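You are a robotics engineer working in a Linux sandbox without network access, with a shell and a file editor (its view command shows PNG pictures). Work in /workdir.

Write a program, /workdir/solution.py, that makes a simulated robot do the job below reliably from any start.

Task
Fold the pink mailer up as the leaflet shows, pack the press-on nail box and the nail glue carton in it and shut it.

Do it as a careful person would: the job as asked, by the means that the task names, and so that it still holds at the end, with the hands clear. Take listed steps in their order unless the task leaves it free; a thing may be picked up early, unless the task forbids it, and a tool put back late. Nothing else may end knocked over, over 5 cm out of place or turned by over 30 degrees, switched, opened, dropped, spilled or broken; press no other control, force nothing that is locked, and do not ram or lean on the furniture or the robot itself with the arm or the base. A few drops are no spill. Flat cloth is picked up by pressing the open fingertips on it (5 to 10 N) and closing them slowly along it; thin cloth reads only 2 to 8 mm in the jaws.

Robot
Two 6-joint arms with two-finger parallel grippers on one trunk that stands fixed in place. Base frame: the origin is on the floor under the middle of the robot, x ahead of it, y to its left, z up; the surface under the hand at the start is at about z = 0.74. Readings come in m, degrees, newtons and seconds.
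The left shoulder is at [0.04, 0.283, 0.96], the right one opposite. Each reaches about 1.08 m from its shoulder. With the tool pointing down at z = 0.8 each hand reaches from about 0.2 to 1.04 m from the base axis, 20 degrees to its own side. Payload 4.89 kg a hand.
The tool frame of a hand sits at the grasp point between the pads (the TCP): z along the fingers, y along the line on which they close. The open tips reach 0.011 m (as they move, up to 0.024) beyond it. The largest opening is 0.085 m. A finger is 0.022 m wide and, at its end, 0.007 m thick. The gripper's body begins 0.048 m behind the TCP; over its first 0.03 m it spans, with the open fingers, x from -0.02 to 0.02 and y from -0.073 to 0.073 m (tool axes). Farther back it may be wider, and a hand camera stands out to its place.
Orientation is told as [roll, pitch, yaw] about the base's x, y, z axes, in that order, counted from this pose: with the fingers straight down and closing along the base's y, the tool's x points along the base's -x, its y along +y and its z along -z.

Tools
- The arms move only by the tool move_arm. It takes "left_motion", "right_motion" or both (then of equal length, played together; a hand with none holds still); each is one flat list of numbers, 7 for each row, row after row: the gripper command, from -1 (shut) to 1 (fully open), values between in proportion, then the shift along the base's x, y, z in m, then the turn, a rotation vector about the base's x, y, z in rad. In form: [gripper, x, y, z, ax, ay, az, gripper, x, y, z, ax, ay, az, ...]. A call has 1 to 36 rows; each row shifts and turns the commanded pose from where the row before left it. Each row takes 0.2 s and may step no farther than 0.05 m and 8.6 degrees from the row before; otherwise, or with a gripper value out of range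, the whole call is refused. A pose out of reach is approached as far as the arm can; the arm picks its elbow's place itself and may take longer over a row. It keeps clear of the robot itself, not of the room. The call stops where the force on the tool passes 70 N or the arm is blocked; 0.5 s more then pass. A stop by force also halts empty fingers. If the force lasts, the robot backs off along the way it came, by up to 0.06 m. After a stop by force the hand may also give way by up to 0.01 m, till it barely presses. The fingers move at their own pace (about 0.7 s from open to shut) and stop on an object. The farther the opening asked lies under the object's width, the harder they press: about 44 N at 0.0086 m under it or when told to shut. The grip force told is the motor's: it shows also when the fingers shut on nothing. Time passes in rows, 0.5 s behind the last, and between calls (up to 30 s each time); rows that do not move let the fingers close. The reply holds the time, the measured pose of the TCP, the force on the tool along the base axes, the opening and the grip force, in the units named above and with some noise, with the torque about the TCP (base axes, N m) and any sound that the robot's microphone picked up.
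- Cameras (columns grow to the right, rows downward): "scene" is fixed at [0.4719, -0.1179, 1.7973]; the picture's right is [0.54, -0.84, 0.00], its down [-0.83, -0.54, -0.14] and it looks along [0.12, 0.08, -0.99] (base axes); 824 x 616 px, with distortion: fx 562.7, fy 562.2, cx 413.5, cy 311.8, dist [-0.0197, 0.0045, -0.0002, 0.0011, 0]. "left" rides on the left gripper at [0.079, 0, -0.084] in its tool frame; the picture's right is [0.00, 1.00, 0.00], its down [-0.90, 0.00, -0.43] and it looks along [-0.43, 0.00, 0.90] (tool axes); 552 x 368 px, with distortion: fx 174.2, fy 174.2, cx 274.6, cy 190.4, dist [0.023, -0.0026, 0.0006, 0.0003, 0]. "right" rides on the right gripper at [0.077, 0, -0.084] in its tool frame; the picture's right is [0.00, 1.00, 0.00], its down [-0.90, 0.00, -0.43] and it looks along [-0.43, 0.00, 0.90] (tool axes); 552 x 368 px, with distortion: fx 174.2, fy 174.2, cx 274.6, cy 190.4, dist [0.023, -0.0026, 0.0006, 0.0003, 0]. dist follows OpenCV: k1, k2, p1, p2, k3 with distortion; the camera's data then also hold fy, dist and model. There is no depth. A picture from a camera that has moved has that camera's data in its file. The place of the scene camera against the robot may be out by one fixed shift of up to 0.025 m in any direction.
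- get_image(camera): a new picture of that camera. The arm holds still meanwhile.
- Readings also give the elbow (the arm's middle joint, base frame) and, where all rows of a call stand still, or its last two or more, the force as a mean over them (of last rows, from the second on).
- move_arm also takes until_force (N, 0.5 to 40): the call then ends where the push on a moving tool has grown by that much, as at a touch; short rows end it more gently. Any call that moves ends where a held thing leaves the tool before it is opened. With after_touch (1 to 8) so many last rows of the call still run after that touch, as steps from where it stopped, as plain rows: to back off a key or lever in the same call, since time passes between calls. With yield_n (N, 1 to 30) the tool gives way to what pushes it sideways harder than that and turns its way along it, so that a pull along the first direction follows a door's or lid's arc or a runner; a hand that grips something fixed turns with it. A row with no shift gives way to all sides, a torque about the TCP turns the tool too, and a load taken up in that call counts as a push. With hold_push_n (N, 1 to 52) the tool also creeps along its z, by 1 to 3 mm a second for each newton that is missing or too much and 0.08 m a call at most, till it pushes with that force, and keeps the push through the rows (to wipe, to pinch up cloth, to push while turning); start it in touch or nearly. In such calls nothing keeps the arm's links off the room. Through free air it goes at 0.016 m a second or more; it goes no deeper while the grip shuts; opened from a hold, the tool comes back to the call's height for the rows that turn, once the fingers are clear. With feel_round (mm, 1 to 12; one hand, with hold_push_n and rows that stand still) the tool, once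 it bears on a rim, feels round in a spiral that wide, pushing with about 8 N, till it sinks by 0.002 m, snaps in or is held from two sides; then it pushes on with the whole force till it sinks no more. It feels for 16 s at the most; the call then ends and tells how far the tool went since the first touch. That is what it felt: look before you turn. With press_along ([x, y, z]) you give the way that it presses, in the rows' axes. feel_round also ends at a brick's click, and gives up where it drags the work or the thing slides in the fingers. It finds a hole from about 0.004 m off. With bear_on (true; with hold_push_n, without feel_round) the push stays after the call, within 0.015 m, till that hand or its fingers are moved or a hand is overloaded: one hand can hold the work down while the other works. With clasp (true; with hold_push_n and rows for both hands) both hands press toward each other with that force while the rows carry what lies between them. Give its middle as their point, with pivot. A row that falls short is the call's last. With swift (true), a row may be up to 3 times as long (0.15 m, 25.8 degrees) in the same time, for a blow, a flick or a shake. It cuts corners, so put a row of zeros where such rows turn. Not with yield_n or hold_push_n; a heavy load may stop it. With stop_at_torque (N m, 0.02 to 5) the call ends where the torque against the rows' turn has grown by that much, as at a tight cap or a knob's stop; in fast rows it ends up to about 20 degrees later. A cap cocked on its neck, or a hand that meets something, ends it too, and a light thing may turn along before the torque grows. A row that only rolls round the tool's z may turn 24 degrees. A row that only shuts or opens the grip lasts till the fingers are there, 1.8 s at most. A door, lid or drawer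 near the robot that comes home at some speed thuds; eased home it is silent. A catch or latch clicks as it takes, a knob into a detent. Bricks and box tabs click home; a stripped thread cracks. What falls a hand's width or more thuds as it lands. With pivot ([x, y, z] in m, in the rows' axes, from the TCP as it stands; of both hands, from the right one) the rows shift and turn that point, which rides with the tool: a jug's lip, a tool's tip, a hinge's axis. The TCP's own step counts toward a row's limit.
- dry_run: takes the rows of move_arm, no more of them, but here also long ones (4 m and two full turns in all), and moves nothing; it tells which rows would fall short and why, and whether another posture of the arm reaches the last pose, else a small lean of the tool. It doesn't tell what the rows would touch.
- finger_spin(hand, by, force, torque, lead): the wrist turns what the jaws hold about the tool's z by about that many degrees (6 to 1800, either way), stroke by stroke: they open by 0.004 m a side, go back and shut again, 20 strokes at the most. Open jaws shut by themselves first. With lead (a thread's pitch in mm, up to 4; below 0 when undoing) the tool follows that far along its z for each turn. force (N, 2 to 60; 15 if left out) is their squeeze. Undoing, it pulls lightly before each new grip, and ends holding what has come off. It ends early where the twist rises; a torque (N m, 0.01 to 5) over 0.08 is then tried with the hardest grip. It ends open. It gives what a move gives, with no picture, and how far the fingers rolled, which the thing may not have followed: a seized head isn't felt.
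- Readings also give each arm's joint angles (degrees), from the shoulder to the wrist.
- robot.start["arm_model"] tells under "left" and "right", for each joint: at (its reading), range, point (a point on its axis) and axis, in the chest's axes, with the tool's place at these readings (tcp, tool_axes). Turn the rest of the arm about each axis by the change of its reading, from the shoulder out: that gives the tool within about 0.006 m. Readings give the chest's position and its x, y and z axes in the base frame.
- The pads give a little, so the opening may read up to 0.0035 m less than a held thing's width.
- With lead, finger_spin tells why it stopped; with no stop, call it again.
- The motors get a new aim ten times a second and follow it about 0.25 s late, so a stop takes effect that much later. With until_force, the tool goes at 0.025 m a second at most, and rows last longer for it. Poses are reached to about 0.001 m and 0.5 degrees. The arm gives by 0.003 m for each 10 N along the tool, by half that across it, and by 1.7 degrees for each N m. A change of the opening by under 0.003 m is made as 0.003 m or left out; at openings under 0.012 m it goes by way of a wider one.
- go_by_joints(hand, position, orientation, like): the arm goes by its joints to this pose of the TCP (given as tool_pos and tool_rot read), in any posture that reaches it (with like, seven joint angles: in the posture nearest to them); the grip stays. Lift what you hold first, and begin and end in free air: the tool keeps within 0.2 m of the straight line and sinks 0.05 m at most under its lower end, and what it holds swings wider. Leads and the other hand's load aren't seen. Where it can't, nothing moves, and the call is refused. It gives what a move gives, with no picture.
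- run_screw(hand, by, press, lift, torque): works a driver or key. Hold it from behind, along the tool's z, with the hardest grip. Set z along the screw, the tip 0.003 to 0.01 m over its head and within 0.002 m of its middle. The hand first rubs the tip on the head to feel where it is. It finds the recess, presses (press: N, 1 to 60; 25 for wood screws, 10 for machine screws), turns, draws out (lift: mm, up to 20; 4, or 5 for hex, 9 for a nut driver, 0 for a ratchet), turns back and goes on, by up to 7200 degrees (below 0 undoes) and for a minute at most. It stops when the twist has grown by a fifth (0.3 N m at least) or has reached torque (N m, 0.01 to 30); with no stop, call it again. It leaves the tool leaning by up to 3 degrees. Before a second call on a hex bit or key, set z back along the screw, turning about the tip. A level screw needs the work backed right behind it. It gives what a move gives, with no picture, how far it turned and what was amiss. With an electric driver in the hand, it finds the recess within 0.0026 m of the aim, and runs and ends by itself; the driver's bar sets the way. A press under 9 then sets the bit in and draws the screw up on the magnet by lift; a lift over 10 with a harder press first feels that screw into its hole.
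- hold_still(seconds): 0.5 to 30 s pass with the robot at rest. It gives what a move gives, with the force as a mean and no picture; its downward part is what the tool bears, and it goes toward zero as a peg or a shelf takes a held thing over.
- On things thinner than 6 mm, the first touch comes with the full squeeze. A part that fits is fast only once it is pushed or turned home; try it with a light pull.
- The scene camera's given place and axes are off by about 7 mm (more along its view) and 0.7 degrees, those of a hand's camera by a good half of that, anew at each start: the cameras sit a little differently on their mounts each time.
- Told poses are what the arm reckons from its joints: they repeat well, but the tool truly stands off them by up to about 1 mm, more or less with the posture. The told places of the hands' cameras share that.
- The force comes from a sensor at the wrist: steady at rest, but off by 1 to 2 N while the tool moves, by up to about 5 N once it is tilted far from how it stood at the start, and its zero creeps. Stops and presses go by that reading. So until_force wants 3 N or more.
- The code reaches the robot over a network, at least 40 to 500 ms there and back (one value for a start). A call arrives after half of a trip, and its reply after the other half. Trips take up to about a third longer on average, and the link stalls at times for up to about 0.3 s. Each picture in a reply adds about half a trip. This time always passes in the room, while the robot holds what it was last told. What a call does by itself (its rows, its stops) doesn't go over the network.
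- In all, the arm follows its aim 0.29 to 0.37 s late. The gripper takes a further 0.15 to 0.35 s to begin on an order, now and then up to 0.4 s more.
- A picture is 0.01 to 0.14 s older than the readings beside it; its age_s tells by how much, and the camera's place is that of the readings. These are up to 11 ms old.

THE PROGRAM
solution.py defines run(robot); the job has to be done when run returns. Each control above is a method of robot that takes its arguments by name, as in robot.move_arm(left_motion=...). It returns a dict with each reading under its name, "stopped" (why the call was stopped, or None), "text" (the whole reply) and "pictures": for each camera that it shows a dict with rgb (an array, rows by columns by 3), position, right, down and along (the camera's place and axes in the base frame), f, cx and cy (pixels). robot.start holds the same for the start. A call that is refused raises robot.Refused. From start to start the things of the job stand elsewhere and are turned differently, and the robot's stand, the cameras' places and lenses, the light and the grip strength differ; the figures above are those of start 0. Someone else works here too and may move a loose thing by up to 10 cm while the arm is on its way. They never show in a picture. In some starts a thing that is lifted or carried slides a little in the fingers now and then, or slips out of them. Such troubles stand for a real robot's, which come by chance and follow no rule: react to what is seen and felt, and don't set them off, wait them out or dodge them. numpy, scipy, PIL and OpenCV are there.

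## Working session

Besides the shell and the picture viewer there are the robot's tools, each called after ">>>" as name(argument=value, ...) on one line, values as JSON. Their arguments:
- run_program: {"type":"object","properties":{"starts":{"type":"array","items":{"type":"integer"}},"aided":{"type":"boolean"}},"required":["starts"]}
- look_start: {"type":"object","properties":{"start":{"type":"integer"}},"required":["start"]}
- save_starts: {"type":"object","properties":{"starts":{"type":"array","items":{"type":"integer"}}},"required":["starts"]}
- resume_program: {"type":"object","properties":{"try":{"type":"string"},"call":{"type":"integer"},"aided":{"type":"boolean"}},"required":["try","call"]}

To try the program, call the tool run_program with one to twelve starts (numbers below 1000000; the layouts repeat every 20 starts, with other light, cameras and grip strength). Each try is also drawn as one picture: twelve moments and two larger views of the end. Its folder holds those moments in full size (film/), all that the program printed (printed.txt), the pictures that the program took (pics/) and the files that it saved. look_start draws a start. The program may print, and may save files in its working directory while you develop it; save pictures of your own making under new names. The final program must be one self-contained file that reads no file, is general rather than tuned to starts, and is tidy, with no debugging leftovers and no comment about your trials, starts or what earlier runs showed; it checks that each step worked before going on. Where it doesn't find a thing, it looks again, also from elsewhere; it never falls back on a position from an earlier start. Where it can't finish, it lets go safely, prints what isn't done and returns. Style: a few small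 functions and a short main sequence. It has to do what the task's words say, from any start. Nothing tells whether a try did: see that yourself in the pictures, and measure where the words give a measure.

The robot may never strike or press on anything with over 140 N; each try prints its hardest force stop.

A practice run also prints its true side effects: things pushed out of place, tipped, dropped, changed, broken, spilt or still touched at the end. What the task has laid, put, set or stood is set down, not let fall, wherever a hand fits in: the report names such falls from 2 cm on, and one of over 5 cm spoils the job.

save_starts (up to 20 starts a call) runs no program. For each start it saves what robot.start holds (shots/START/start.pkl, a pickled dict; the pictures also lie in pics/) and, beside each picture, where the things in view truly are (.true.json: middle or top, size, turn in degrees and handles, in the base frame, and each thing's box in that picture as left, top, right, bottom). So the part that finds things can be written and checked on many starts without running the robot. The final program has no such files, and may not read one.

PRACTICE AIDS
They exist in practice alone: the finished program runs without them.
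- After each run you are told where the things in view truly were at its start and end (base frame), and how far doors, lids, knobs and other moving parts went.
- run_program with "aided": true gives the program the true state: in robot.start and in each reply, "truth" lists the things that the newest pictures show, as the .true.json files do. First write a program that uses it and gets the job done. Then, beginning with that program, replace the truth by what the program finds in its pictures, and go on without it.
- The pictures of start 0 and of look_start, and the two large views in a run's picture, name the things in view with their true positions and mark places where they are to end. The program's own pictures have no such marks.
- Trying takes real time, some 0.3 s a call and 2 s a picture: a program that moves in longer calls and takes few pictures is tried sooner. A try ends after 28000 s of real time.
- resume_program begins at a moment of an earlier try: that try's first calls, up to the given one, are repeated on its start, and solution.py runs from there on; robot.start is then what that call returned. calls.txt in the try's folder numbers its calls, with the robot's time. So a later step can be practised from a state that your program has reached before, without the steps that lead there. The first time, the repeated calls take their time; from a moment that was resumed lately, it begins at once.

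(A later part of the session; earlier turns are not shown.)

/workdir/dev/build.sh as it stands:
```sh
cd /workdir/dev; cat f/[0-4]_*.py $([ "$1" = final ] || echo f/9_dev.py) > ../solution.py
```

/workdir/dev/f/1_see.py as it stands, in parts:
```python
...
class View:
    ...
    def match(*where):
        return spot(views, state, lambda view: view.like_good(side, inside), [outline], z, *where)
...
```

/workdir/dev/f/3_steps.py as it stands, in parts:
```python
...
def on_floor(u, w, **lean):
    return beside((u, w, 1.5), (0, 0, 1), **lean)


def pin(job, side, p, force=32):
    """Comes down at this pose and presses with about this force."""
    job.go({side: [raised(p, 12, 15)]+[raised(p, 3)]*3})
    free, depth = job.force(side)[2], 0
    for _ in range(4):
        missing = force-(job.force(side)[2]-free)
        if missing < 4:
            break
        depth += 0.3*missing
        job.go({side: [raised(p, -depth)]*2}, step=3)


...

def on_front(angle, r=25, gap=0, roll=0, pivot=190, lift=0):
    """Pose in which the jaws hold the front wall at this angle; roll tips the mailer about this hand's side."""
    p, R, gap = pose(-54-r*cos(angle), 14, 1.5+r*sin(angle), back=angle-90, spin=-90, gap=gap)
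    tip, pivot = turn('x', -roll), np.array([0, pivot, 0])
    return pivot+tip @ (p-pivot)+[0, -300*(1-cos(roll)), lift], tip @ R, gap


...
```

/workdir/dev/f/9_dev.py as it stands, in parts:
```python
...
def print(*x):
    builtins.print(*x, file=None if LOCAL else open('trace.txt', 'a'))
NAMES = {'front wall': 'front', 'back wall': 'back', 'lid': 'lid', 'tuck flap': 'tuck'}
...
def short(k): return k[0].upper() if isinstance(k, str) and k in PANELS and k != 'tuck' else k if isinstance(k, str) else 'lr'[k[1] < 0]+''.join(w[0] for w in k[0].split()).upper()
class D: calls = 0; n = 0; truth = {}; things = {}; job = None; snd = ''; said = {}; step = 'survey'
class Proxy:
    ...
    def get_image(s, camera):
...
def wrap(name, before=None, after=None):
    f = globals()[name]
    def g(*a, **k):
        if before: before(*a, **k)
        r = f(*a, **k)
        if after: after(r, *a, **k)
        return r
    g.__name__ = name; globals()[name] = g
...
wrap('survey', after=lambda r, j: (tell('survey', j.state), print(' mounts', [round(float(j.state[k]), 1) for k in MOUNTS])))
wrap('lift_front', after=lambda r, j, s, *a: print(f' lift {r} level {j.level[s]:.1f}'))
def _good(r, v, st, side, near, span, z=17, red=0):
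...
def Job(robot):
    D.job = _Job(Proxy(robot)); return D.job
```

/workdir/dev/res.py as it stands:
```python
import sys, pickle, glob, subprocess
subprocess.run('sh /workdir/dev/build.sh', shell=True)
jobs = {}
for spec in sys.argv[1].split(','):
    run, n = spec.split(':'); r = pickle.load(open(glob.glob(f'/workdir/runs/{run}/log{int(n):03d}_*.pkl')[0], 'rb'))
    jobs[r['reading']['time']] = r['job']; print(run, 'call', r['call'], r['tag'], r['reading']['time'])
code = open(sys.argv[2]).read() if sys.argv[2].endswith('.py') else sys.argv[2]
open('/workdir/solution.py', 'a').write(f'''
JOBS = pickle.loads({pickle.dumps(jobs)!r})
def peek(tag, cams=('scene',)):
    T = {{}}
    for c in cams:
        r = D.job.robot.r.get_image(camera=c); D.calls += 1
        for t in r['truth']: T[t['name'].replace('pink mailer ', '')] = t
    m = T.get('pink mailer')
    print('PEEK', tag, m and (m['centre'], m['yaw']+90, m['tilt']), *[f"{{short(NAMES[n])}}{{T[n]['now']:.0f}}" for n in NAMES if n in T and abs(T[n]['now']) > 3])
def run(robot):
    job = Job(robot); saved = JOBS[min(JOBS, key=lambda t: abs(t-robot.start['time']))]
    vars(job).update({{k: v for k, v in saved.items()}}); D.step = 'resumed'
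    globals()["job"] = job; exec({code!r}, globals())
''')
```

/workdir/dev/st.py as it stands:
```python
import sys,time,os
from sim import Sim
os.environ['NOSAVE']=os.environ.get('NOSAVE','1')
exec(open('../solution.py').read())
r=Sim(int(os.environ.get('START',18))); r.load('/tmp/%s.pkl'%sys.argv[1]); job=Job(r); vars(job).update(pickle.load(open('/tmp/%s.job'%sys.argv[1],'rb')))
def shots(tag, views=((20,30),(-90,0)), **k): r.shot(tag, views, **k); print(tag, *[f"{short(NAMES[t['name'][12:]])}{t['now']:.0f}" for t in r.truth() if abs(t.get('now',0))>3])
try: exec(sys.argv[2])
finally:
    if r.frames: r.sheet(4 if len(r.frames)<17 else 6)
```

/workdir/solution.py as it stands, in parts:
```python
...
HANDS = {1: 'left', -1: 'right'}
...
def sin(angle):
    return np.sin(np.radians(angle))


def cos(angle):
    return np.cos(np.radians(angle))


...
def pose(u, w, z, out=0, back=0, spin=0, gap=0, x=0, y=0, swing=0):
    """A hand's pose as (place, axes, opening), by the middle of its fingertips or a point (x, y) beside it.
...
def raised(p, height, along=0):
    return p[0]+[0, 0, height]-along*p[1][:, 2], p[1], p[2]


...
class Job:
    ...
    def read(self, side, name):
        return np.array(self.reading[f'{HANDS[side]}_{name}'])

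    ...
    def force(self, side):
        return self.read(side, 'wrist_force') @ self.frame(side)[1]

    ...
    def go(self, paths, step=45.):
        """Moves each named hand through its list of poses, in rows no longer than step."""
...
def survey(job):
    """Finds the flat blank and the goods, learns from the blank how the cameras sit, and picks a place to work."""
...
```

```bash
cd /workdir; python3 - <<'E'
import re
for s in (1,2,3,4,6,8,10,11,12,13,14,15):
    t='';side=None
    print('==',s)
    for l in open(f'runs/032_start{s}/trace.txt'):
        m=re.match(r'\d+ (\w+):(\d+) t(\S+) \| F\[(.*?)\] o(\S+) g(\d+) \| F\[(.*?)\] o(\S+) g(\d+)(.*)',l)
        if m and m[1]=='lift_front':
            F=eval(m[4]) if float(m[5])<10 else eval(m[7])
            k=int(m[2]); 
            t+={0:'',}.get(0)+f' {k%100}:{F[0]},{F[2]}' if k%100 not in () else ''
        elif l.startswith(' lift'):
            parts=t.split(); ks=sorted({p.split(':')[0] for p in parts})
            print('  ',' | '.join(' '.join(p.split(':')[1] for p in parts if p.split(':')[0]==k) for k in ks[3:5]), '->',l.split()[1]); t=''
        elif l.startswith('raise_front') or l.startswith('survey'): print('  ',l.strip()[:90])
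E
```

```text
== 1
   survey c9 p6 t11 506,-15,-32 q0.97 [-0.3 -2.4 +0.2]
   -9,2 -13,4 | -14,1 -14,0 -13,0 -13,-1 -13,-1 -12,-2 -12,-1 1,0 -> 22
   -7,4 -16,7 | -15,2 -15,0 -15,0 -16,0 -17,0 0,0 -> 27
   -2,4 -14,7 | -13,2 -13,0 -14,-1 -15,-1 -17,0 -17,0 0,0 -> 32
   raise_front c59 p8 t92 510,-18,-32 q0.97 [-0.6 -2.0 -0.4]
   -12,4 -15,6 | -14,1 -14,0 -14,0 -12,0 -12,-1 -13,0 -14,-1 -13,-1 -> 22
   -9,5 -17,8 | -15,2 -13,0 -14,0 -12,-1 -15,1 -16,1 -17,3 -17,5 -14,5 -> 42
   raise_front c98 p10 t157 513,-20,-32 q0.95 [-0.9 -2.8 -0.5] F51
== 2
   survey c9 p6 t11 452,-51,-2 q0.96 [+0.6 -0.9 -0.1]
   -10,6 -14,6 | -11,1 -10,0 -10,-1 -9,-2 -10,0 -12,-1 0,0 -> 20
   -5,4 -15,7 | -14,2 -14,0 -15,0 -15,0 -16,0 -17,0 0,1 -> 32
   -2,4 -9,4 -18,9 | -17,3 -16,1 -17,1 -18,0 -19,1 -1,0 -> 27
   raise_front c59 p8 t90 458,-51,-3 q0.95 [+0.3 -1.7 +0.1]
   -10,5 -13,8 | -10,2 -10,1 -9,-1 -11,-2 -12,-1 -12,-1 0,0 -> 20
   -5,3 -16,5 | -15,2 -15,1 -15,0 -15,0 0,1 -> 22
   0,0 -12,2 -18,3 | -16,1 -15,0 -17,0 0,1 -> 18
   raise_front c105 p10 t164 464,-50,-4 q0.95 [-0.1 -1.2 -0.6]
   -11,5 -12,3 -16,6 | -13,1 -13,0 -14,0 -13,-1 -14,-1 -13,-1 -14,0 -15,0 -> 22
   -3,0 -17,2 | -17,1 -17,1 -16,0 -16,0 -17,0 -18,2 -16,2 -17,4 -18,7 -> 42
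   raise_front c146 p12 t230 469,-50,-4 q0.95 [+1.0 -1.1 +0.1] F47
== 3
   survey c9 p6 t10 555,-53,-1 q0.96 [-0.4 +0.4 +0.0]
   -10,4 -12,5 -16,5 | -14,3 -13,0 -13,-1 -12,-2 -12,-2 -14,-1 -14,-2 0,0 -> 22
   -2,0 -13,1 -17,2 | -18,0 -17,-1 -16,-1 -17,-1 0,-1 -> 22
   -1,0 -7,3 -18,5 | -17,0 -16,-1 -17,-1 -17,-1 -19,0 -20,0 0,0 -> 32
   raise_front c61 p8 t90 562,-52,-1 q0.95 [-0.4 +0.2 -0.1]
   -9,4 -12,4 -14,5 | -14,2 -13,0 -13,-1 -12,-1 -12,-1 -11,-1 -13,-2 -12,-1 -> 22
   -1,2 -13,3 -19,8 | -16,1 -16,0 -14,-1 -15,-1 -15,-1 -17,0 -15,-1 -18,2 -21,4 -> 42
   raise_front c103 p10 t156 569,-52,-1 q0.95 [+0.1 -0.0 -0.2] F8
   -8,2 -14,4 | -11,1 -10,0 -10,0 -10,0 -10,0 -10,0 -10,0 -10,1 -10,2 -> 42
   raise_front c128 p12 t197 572,-52,-1 q0.95 [+0.3 -0.1 -0.2] F48
== 4
   survey c9 p6 t9 513,-122,49 q0.97 [-0.8 +0.5 +0.3]
   -11,3 -12,2 -15,2 | -13,-1 -13,-1 -12,-1 -12,-1 -12,-1 -11,-1 -14,-1 -14,-1 -> 22
   -1,0 -17,2 | -16,0 -17,0 -16,0 -18,0 -18,0 -17,1 -19,3 -20,5 -21,7 -> 42
   raise_front c49 p8 t70 516,-119,50 q0.96 [-2.1 -0.1 +0.6] F48
== 6
   survey c9 p6 t9 426,-23,4 q0.96 [-0.0 -0.6 +0.3]
   -11,4 -15,5 | -10,-1 -10,-1 -9,-1 -9,-3 -9,-3 -9,-3 -9,-3 -9,-3 -> 22
   -5,-1 -14,2 | -13,-1 -14,-1 -12,-2 -13,-2 -14,0 -15,-1 -18,1 -19,4 -19,4 -> 42
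   raise_front c48 p8 t68 431,-23,5 q0.95 [+0.4 -1.2 -0.4] F46
== 8
   survey c9 p6 t10 513,83,-13 q0.97 [-0.5 -0.5 -0.2]
   -8,1 -11,1 -16,2 | -15,0 -13,-1 -14,-1 -13,-1 -14,-1 -13,-2 -15,-2 -15,-1 -> 22
   0,0 -14,6 | -15,1 -13,0 -13,-2 -14,-1 -16,-1 -16,-1 -17,0 -17,3 -18,5 -> 42
   raise_front c50 p8 t77 517,83,-13 q0.97 [-0.7 -0.9 +0.5] F12
   -7,0 -14,2 | -12,2 -10,1 -10,0 -8,0 -6,-1 -8,-1 -8,0 -8,0 -7,0 -> 42
   raise_front c75 p10 t120 520,83,-14 q0.96 [-0.7 -0.2 +0.4] F49
== 10
   survey c9 p6 t10 535,-61,-22 q0.97 [+0.6 -0.3 -0.0]
   -10,3 -17,7 | -13,1 -13,0 -13,-1 -13,-1 -15,-1 -12,-1 -14,-2 -1,0 -> 22
   -6,2 -17,5 | -14,1 -16,0 -15,0 -17,0 -17,0 0,0 -> 27
   0,1 -10,3 -17,5 | -16,2 -17,0 -17,0 -19,0 -20,0 -20,0 -1,0 -> 32
   raise_front c60 p8 t96 542,-63,-22 q0.96 [+1.0 +0.3 -0.1]
   -11,6 -12,6 -17,8 | -13,1 -12,0 -11,0 -11,0 -13,-1 -13,-1 -13,-1 0,0 -> 22
   -2,3 -16,7 | -15,2 -16,1 -16,-1 -16,0 -16,0 -17,-1 -1,0 -> 32
   -3,3 -12,6 -16,7 | -16,2 -17,0 -17,0 -17,0 -17,0 -17,0 -18,2 -1,0 -> 38
   raise_front c114 p10 t185 549,-65,-22 q0.96 [+1.2 -0.1 -0.2] F3
   -12,4 -15,6 | -13,0 -12,0 -12,0 -12,0 -13,0 -12,-1 -15,0 -16,0 -> 22
   -10,3 -13,3 | -13,1 -13,0 -13,0 -14,0 -14,0 -16,1 -16,3 -14,4 -15,6 -> 42
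   raise_front c153 p12 t252 553,-66,-22 q0.96 [+1.6 -0.2 +0.6] F50
== 11
   survey c9 p6 t10 423,66,-46 q0.97 [+1.9 -0.3 +0.0]
   -13,4 -14,3 | -14,-1 -12,-1 -10,-2 -12,-2 -12,-2 -14,-2 -14,-1 -13,-1 -> 22
   -8,4 -16,4 | -16,1 -16,0 -15,0 -15,0 -18,1 -18,2 -18,3 -20,6 -16,6 -> 42
   raise_front c48 p8 t70 425,63,-46 q0.96 [+1.9 -0.8 +0.0] F50
== 12
   survey c9 p6 t10 540,90,16 q0.96 [-0.2 +0.6 +0.5]
   -11,5 -14,5 | -12,0 -10,-1 -10,-1 -11,-2 -11,-2 -11,-2 -11,-1 0,0 -> 22
   -4,2 -17,3 | -15,0 -15,0 -16,-1 -17,-1 -17,-1 -1,0 -> 27
   -2,3 -11,5 -17,7 | -16,2 -16,-1 -18,0 -18,-1 -18,-1 -19,0 -1,0 -> 32
   raise_front c60 p8 t93 546,91,16 q0.97 [-0.1 +0.7 -0.1]
   -11,4 -14,5 | -14,3 -12,-1 -12,-1 -13,-2 -13,-2 -13,-2 -13,-2 -12,-2 -> 22
   -9,4 -16,4 | -15,2 -14,-1 -13,-1 -14,-1 -16,-1 -15,0 -17,2 -18,4 -21,7 -> 42
   raise_front c100 p10 t160 550,92,16 q0.96 [+0.0 +0.6 +0.0] F49
== 13
   survey c9 p6 t11 558,-10,17 q0.96 [+0.3 -0.0 +0.3]
   -12,5 -15,6 | -14,3 -10,0 -12,0 -12,-1 -12,-1 -11,-2 0,0 -> 20
   -7,3 -18,7 | -14,0 -13,0 -16,-1 -14,-1 -15,-1 -1,0 -> 27
   0,2 -13,5 -17,7 | -16,2 -18,-1 -18,-1 -17,-1 -17,-1 -19,-1 0,-1 -> 32
   raise_front c59 p8 t89 564,-9,17 q0.97 [-0.6 +0.4 +0.5]
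   -10,6 -12,5 -15,6 | -14,4 -12,-1 -12,-1 -12,-2 -12,-1 -14,-2 -14,-2 -14,-2 -> 22
   0,1 -13,6 -19,8 | -19,5 -16,0 -17,-1 -17,0 -18,-1 -18,0 -20,2 -21,4 -22,6 -> 42
   raise_front c101 p10 t156 569,-8,18 q0.96 [-0.7 +0.4 -0.3] F11
   -12,8 -15,9 | -11,1 -11,1 -11,1 -11,1 -9,0 -9,0 -8,-1 -9,1 -9,1 -> 42
   raise_front c126 p12 t197 572,-7,18 q0.97 [-0.4 -0.1 -0.2] F49
== 14
   survey c9 p6 t10 563,69,-19 q0.96 [-0.1 +0.1 +0.1]
   -9,3 -14,5 | -11,0 -11,0 -11,-1 -10,-1 -10,-2 -12,-2 -12,-3 -13,-2 -> 22
   -2,0 -15,3 | -14,0 -15,0 -14,-1 -16,-1 -15,-1 -16,0 -17,2 -18,4 -18,5 -> 42
   raise_front c49 p8 t76 568,68,-19 q0.96 [-0.4 +0.1 -0.2] F12
   -5,2 -12,3 -15,5 | -15,2 -14,2 -13,1 -13,2 -13,2 -11,1 -12,3 -11,3 -11,3 -> 42
   raise_front c76 p10 t123 571,67,-19 q0.96 [-1.2 +0.3 -0.2] F48
== 15
   survey c9 p6 t12 538,-11,9 q0.97 [-0.1 -0.9 +0.0]
   -10,4 -12,5 -15,6 | -15,2 -12,-1 -14,-1 -12,-1 -13,-2 -13,-2 -13,-2 -13,-1 -> 22
   -1,1 -13,5 | -12,0 -11,-1 -13,-1 -13,-1 -14,-1 -15,-1 -16,0 -17,2 -17,3 -> 42
   raise_front c50 p8 t87 543,-11,9 q0.97 [+0.1 -1.9 -0.1] F7
   -7,3 -13,2 | -12,0 -11,0 -10,0 -9,0 -9,0 -10,1 -10,1 -11,1 -10,2 -> 42
   raise_front c75 p10 t135 546,-11,9 q0.96 [-0.2 -1.7 -0.1] F49
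```

```bash
cd /workdir; grep -n -A22 'def lift_front\|def raise_front' runs/022_start5/solution.py | head -50; grep -n -B2 -A25 'def lift\|def trial\|def run' runs/023_start5/solution.py 2>/dev/null | tail -45; ls runs | grep 023
```

```text
120:def raise_front(a, side, w=24):
121-    def edge(angle, depth):
122-        r = 58.5-depth
123-        return pose(-54-r*cos(angle)-1.5*sin(angle), w, r*sin(angle), x=-11)
124-    def behind(angle, r=57):
125-        lean = min(25, angle/4)
126-        under = 12*np.array([sin(lean), -cos(lean)] if angle < 90-lean else [cos(angle), -sin(angle)])
127-        u, z = under+[-54-r*cos(angle)-1.5*sin(angle), 1.5+r*sin(angle)-1.5*cos(angle)]
128-        return pose(u, w, max(z, 2), back=-lean, x=-11)
129-    p = on_floor(3, -w, back=30, gap=85)
130-    a.go({-side: [raised(p, 70, 30)], side: [pose(-130, w+40, 90)]}); pin(a, -side, p)
131-    for attempt in range(4):
132-        a.go({side: [raised(edge(0, -9), 25)]+[raised(edge(0, -9), 4)]*4})
133-        a.settle(side)
134-        free, depth = a.force(side), 0
135-        a.go({side: [raised(edge(0, -9), -2.5)]*4})
136-        a.level[side] += 0.38*(a.force(side)-free)[2]-2.7
137-        a.go({side: [edge(0, -9)]})
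138-        log = []
139-        for _ in range(5):
140-            depth += np.clip((15+(a.force(side)-free)[0])/2, 2, 5)
141-            a.go({side: [edge(0, depth)]*3}, step=6)
142-            log += [round(depth, 1), (a.force(side)-free).round().astype(int).tolist()]
252-
253-
254:def run(robot):
255-    a = Arms(robot); a.truth_frame(); a.pinned = {}
256-    side = -1 if a.axes[1, 0] > 0 else 1; w = 30
257-    rng = np.random.default_rng(int(a.origin[0]))
258-    p = on_floor(0, -w, back=30, gap=85)
259-    a.go({-side: [raised(p, 70, 30)], side: [pose(-130, w+40, 90)]}); pin(a, -side, p, 40)
260-    V = [('x', 0, 0, 14), ('x', 7, 0, 14), ('x', 0, 20, 14), ('x', 7, 20, 14), ('x', 0, 0, 8), ('x', 7, 0, 8), ('y', 0, 0, 8), ('x', -3, 0, 14), ('x', 0, 0, 20), ('x', 14, 0, 14)]
261-    for k in rng.permutation(len(V)):
262-        face, lean, yaw, push = V[k]
263-        def edge(angle, depth):
264-            r = 58.5-depth
265-            kw = dict(x=-11, y=-7*(yaw > 0), spin=-yaw) if face == 'x' else dict(spin=-90, y=7)
266-            P = pose(-54-r*cos(angle), w, r*sin(angle), back=lean, **kw)
267-            tips = np.array([P[0]+P[1] @ [x, y, 24] for x in (-11, 11) for y in (-7, 7)])
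268-            return P[0]+[-54-r*cos(angle)-tips[:, 0].max()-3*max(0, sin(lean)), 0, r*sin(angle)-tips[:, 2].min()], P[1], 0
269-        a.go({side: [raised(edge(0, -6), 15)]+[raised(edge(0, -6), 4)]*4}); a.settle(side)
270-        free, depth = a.force(side), 0
271-        F = lambda: '%.0f,%.0f' % tuple((a.force(side)-free)[::2])
272-        a.go({side: [raised(edge(0, -6), -2.5)]*4})
273-        a.level[side] += 0.38*(a.force(side)-free)[2]-2.7
274-        a.go({side: [edge(0, -6)]})
275-        for _ in range(5):
276-            depth += np.clip((push+1+(a.force(side)-free)[0])/2.3, 1, 5)
277-            a.go({side: [edge(0, depth)]*3}, step=6)
278-            if (free-a.force(side))[0] > push-1.5: break
279-        def Z():
023_start2
023_start4
023_start5
023_start9
```

```bash
cd /workdir; sed -n 143,156p runs/022_start5/solution.py; sed -n 279,295p runs/023_start5/solution.py; cut -c1-200 runs/023_start5/printed.txt | head -14; grep -h -i 'lift\|attempt\|\[' runs/022_start*/printed.txt | cut -c1-220 | head -14
```

```text
            if (free-a.force(side))[0] > 13:
                break
        a.go({side: [edge(t, depth) for t in (2, 6, 11, 17, 24, 32, 41, 50, 58, 58)]})
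        log += [(a.force(side)-free).round().astype(int).tolist()]
        a.go({side: [edge(40, depth), edge(26, depth), edge(26, -12), edge(10, -12), pose(-118, w, 3, x=-11)]
                    + [behind(t) for t in (12, 18, 25, 33, 42, 52, 63, 75, 88, 100, 106, 106)]})
        loaded = a.force(side)
        a.go({side: [behind(80), behind(55, 60)]+[behind(35, 75)]*3})
        print('lift', round(a.level[side], 1), *[str(x).replace(' ', '') for x in log], (loaded-a.force(side)).round(1))
        if np.linalg.norm(loaded-a.force(side)) > 2.5:
            unpin(a, -side)
            a.go({-side: [raised(p, 80, 30), pose(0, 200, 170)]})
            return
    raise SystemExit
        def Z():
            P, R = a.measured(side)
            return '%.1f' % (min((P+R @ [x, y, 24.1])[2] for x in (-11, 11) for y in (-7, 7))-740)
        log = [F()+'@'+Z()]
        for t in (2, 4, 7, 11):
            a.go({side: [edge(t, depth)]*3}); log += [F()+'@'+Z()]
            if (free-a.force(side))[0] < 2: break
        else:
            a.go({side: [edge(5, depth)]})
        a.go({side: [raised(edge(0, -6), 3)]*2})
        print(V[k], f'd{depth:.1f} l{a.level[side]:.1f}', *log)
        a.note(robot.get_image(camera=HANDS[side])); a.truth_frame()
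    unpin(a, -side)
('y', 0, 0, 8) d4.8 l-0.4 -9,4@-0.4 -7,-1@-0.2 -6,-1@1.8 -8,-2@4.8 -6,-2@7.8
('x', 14, 0, 14) d6.3 l0.8 -13,2@-0.0 -12,-1@-0.0 -12,-1@2.1 -11,-1@4.8 -13,-1@8.5
('x', 0, 0, 20) d9.0 l-0.9 -21,8@-0.4 -20,3@-0.3 -19,0@-0.4 -19,-1@2.3 -19,-1@5.5
('x', 7, 0, 14) d5.0 l0.0 -15,3@-0.4 -13,-0@-0.4 -12,-0@1.6 -15,-0@4.2 -14,-0@8.1
('x', 7, 20, 14) d7.9 l0.2 -15,3@-0.5 -15,-0@-0.2 -14,-1@1.2 -14,-1@3.6 -14,-1@7.5
('x', 0, 0, 8) d3.6 l-0.7 -8,4@-0.5 -9,0@-0.5 -9,-1@1.2 -9,-1@4.0 -7,-2@7.6
('x', 0, 20, 14) d6.2 l0.1 -15,5@-0.4 -13,0@-0.3 -13,-1@1.3 -12,-1@3.9 -14,-1@7.1
('x', 7, 0, 8) d4.7 l-0.7 -13,5@-0.5 -12,-0@-0.4 -12,-1@1.4 -11,-1@3.9 -13,-2@7.2
('x', -3, 0, 14) d5.0 l-0.3 -16,5@-0.4 -15,1@-0.4 -14,-1@1.0 -14,-1@4.3 -15,-1@7.3
('x', 0, 0, 14) d5.0 l-0.2 -16,4@-0.4 -15,1@-0.3 -14,-1@1.3 -14,-1@4.0 -14,-2@7.5
lift 0.3 5.0 [-10,0,2] 7.6 [-14,2,3] [-1,0,-1] [-1.   0.1 -0.2]
lift 0.5 5.0 [-1,0,1] 10.0 [-15,0,6] [1,0,0] [-0.8 -0.  -0.3]
lift -0.1 5.0 [-3,2,1] 10.0 [-15,0,2] [-1,1,-1] [-1.1  0.6 -0.5]
lift 0.1 5.0 [-2,0,4] 10.0 [-13,-2,5] 12.0 [-16,0,6] [0,0,-1] [-0.9 -0.3 -0.1]
lift -0.6 5.0 [-9,1,5] 7.9 [-12,0,4] 9.9 [-18,1,7] [-1,0,-1] [-0.3  1.1  0.4]
lift -0.2 5.0 [-1,0,1] 10.0 [-13,0,3] [-18,2,14] [-4.1  1.7  2.1]
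F t44.9  [0,0,0]o0 [1,-1,0]o0 5,-1 y14| FW47
carry t53.1  [0,-1,0]o0 [2,-1,7]o3 2,2 y1| FW57
tip t57.9  [-2,0,-3]o0 [1,-2,0]o3 2,5 y1 tilt14| RWT5 ROW2
pin t68.7  [-2,0,-4]o0 [0,-8,33]o86 1,-1 y1| RWT1 BW7 FW47 L5
Btop t74.4  [0,-1,2]o0 [0,-7,33]o86 1,-1 y1| ROW-0 BW128
B t83.1  [0,0,-1]o0 [2,-2,0]o85 1,-1 y1| BW62 L1
Ftop t92.8  [-2,0,1]o0 [-7,-5,33]o86 0,0 y1|
F2 t98.8  [0,-1,-1]o0 [0,0,-1]o85 0,1 y0| FW68
```

```bash
cd /workdir/dev; cp f/3_steps.py steps_032.py; python3 - <<'E'
s=open('f/3_steps.py').read()
a=s.index('def pin('); b=s.index('def on_front')
s=s[:a]+'''def press(job, side, p, force, free):
    """Goes down from this pose till the hand presses with about this force."""
    depth = 0
    for _ in range(5):
        missing = force-(job.force(side)[2]-free)
        if missing < 4:
            break
        depth += 0.3*missing
        job.go({side: [raised(p, -depth)]*2}, step=3)


def pin(job, side, p, force=32):
    job.go({side: [raised(p, 12, 15)]+[raised(p, 3)]*3})
    press(job, side, p, force, job.force(side)[2])


def unpin(p):
    return [raised(p, 3), raised(p, 15), raised(p, 25, 15)]


def behind_front(angle, depth=0, under=12, r=58):
    """Pose in which the side of the shut fingers meets the front wall's edge, this far from their tip."""
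    lean = np.clip(angle/3-10, 0, 25)
    tip = under*np.array([sin(lean), -cos(lean)] if angle < 90-lean else [cos(angle), -sin(angle)])
    u, z = tip+[depth-54-r*cos(angle)-1.5*sin(angle), 1.5+r*sin(angle)-1.5*cos(angle)]
    return pose(u, 24, max(z, under/6), back=-lean, x=-11)


def feel_edge(job, side, angle, under):
    """Pushes on the front wall's edge with about 14 N; gives the depth that took and the force before it."""
    job.go({side: [behind_front(angle, -9, under)]*3})
    free, depth = job.force(side)[0], 0
    while (push := free-job.force(side)[0]) < 13 and depth < 16:
        depth += np.clip((15-push)/2, 2, 5)
        job.go({side: [behind_front(angle, depth, under)]*3}, step=6)
    return depth, free


def prise_front(job, side):
    """Lifts the flat front wall by friction on its edge; tells if the edge came along far enough to stay raised."""
    depth, free = feel_edge(job, side, 0, 0)
    job.go({side: [behind_front(t, depth, 0) for t in np.arange(1, 27, 1.5)]})
    held = free-job.force(side)[0] > 3
    job.go({side: [behind_front(t, d, 0) for t, d in ((19, depth), (13, depth), (10, depth/2), (10, -10))]})
    return held


def raise_front(job):
    """Pins the floor, feels for the table, prises the front wall off it, and bends it up."""
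    side, hold = -1 if job.state['yaw'] > 0 else 1, on_floor(3, -24, back=30, gap=85)
    start, angle = behind_front(0, -10, 0), max(12, job.state['front'])
    job.go({side: [pose(-130, 90, 120), raised(start, 50)], -side: [pose(20, 60, 150, back=15, gap=85), raised(hold, 40, 30)]})
    pin(job, -side, hold, 40)
    job.go({side: [raised(start, 4)]*4})
    free = job.force(side)[2]
    job.go({side: [raised(start, z) for z in (2, 0, -1.5, -2.5, -2.5, -2.5, -2.5)]})
    job.level[side] += 0.38*(job.force(side)[2]-free)-2.7
    if job.state['front'] > 6 or any(prise_front(job, side) for _ in range(3)):
        depth, _ = feel_edge(job, side, angle, 12)
        angles = angle+(106-angle)*np.linspace(0, 1, 20)**1.7
        job.go({side: [behind_front(t, depth-np.interp(t, (20, 60), (0, 6))) for t in (*angles, 106)]})
        job.go({side: [behind_front(80), behind_front(55, r=61), behind_front(35, r=76)]})
    job.go({side: [pose(-135, 40, 60), pose(-130, 80, 110)], -side: unpin(hold)[:2]})
    job.go({-side: [raised(hold, 80, 30), pose(10, 90, 170, gap=85)]})
    return {'front': 49}


'''+s[b:]
open('f/3_steps.py','w').write(s)
s=open('f/9_dev.py').read()
s=s.replace("wrap('lift_front', after=lambda r, j, s, *a: print(f' lift {r} level {j.level[s]:.1f}'))","wrap('prise_front', after=lambda r, j, s, *a: print(f' prise {r} level {j.level[s]:.1f}'))\nwrap('feel_edge', after=lambda r, j, s, *a: print(f' edge {r[0]:.1f} {r[1]-j.force(s)[0]:.0f}N'))")
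s+='''def peek(tag, cams=('scene',)):
    T = {}
    for c in cams:
        r = D.job.robot.r.get_image(camera=c); D.calls += 1
        for t in r['truth']: T[t['name'].replace('pink mailer ', '')] = t
    m = T.get('pink mailer')
    print('PEEK', tag, m and (m['centre'], m['yaw']+90, m['tilt']), *[f"{short(NAMES[n])}{T[n]['now']:.0f}" for n in NAMES if n in T and abs(T[n]['now']) > 1.5])
'''
open('f/9_dev.py','w').write(s)
s=open('res.py').read()
a=s.index('def peek'); b=s.index('def run(robot)')
open('res.py','w').write(s[:a]+s[b:])
E
sh build.sh; MU=0.65 python3 st.py raise_front "raise_front(job); shots('end')"
cat >> ../solution.py <<'E'

def run(robot):
    job = Job(robot); survey(job)
    side, hold = -1 if job.state['yaw'] > 0 else 1, on_floor(3, -24, back=30, gap=85)
    start, angle = behind_front(0, -10, 0), max(12, job.state['front'])
    job.go({side: [pose(-130, 90, 120), raised(start, 50)], -side: [pose(20, 60, 150, back=15, gap=85), raised(hold, 40, 30)]})
    pin(job, -side, hold, 40)
    job.go({side: [raised(start, 4)]*4})
    free = job.force(side)[2]
    job.go({side: [raised(start, z) for z in (2, 0, -1.5, -2.5, -2.5, -2.5, -2.5)]})
    job.level[side] += 0.38*(job.force(side)[2]-free)-2.7
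    depth, free = feel_edge(job, side, 0, 0)
    job.go({side: [behind_front(t, depth, 0) for t in np.arange(1, 11, 1.5)]})
    t0 = job.reading['time']; log = []
    for k in range(8):
        job.go({side: [behind_front(10, depth, 0)]*8}); log += [f"{job.reading['time']-t0:.1f}:{free-job.force(side)[0]:.0f}"]
        if k in (0, 3, 7): peek('hold', [HANDS[side]])
        if free-job.force(side)[0] < 3: break
    print('dwell', *log)
    job.go({side: [behind_front(t, d, 0) for t, d in ((6, depth), (3, depth/2), (3, -10))]})
    for _ in range(3):
        ok = prise_front(job, side); peek('prised', [HANDS[side]])
        if ok: break
    depth, _ = feel_edge(job, side, angle, 12)
    angles = angle+(106-angle)*np.linspace(0, 1, 20)**1.7
    job.go({side: [behind_front(t, depth-np.interp(t, (20, 60), (0, 6))) for t in (*angles, 106)]})
    job.go({side: [behind_front(80), behind_front(55, r=61), behind_front(35, r=76)]})
    job.go({side: [pose(-135, 40, 60), pose(-130, 80, 110)], -side: unpin(hold)[:2]})
    peek('end', [HANDS[side]])
E
```

```text
 edge 5.0 13N
 prise True level 0.0
 edge 7.0 17N
end F53
```

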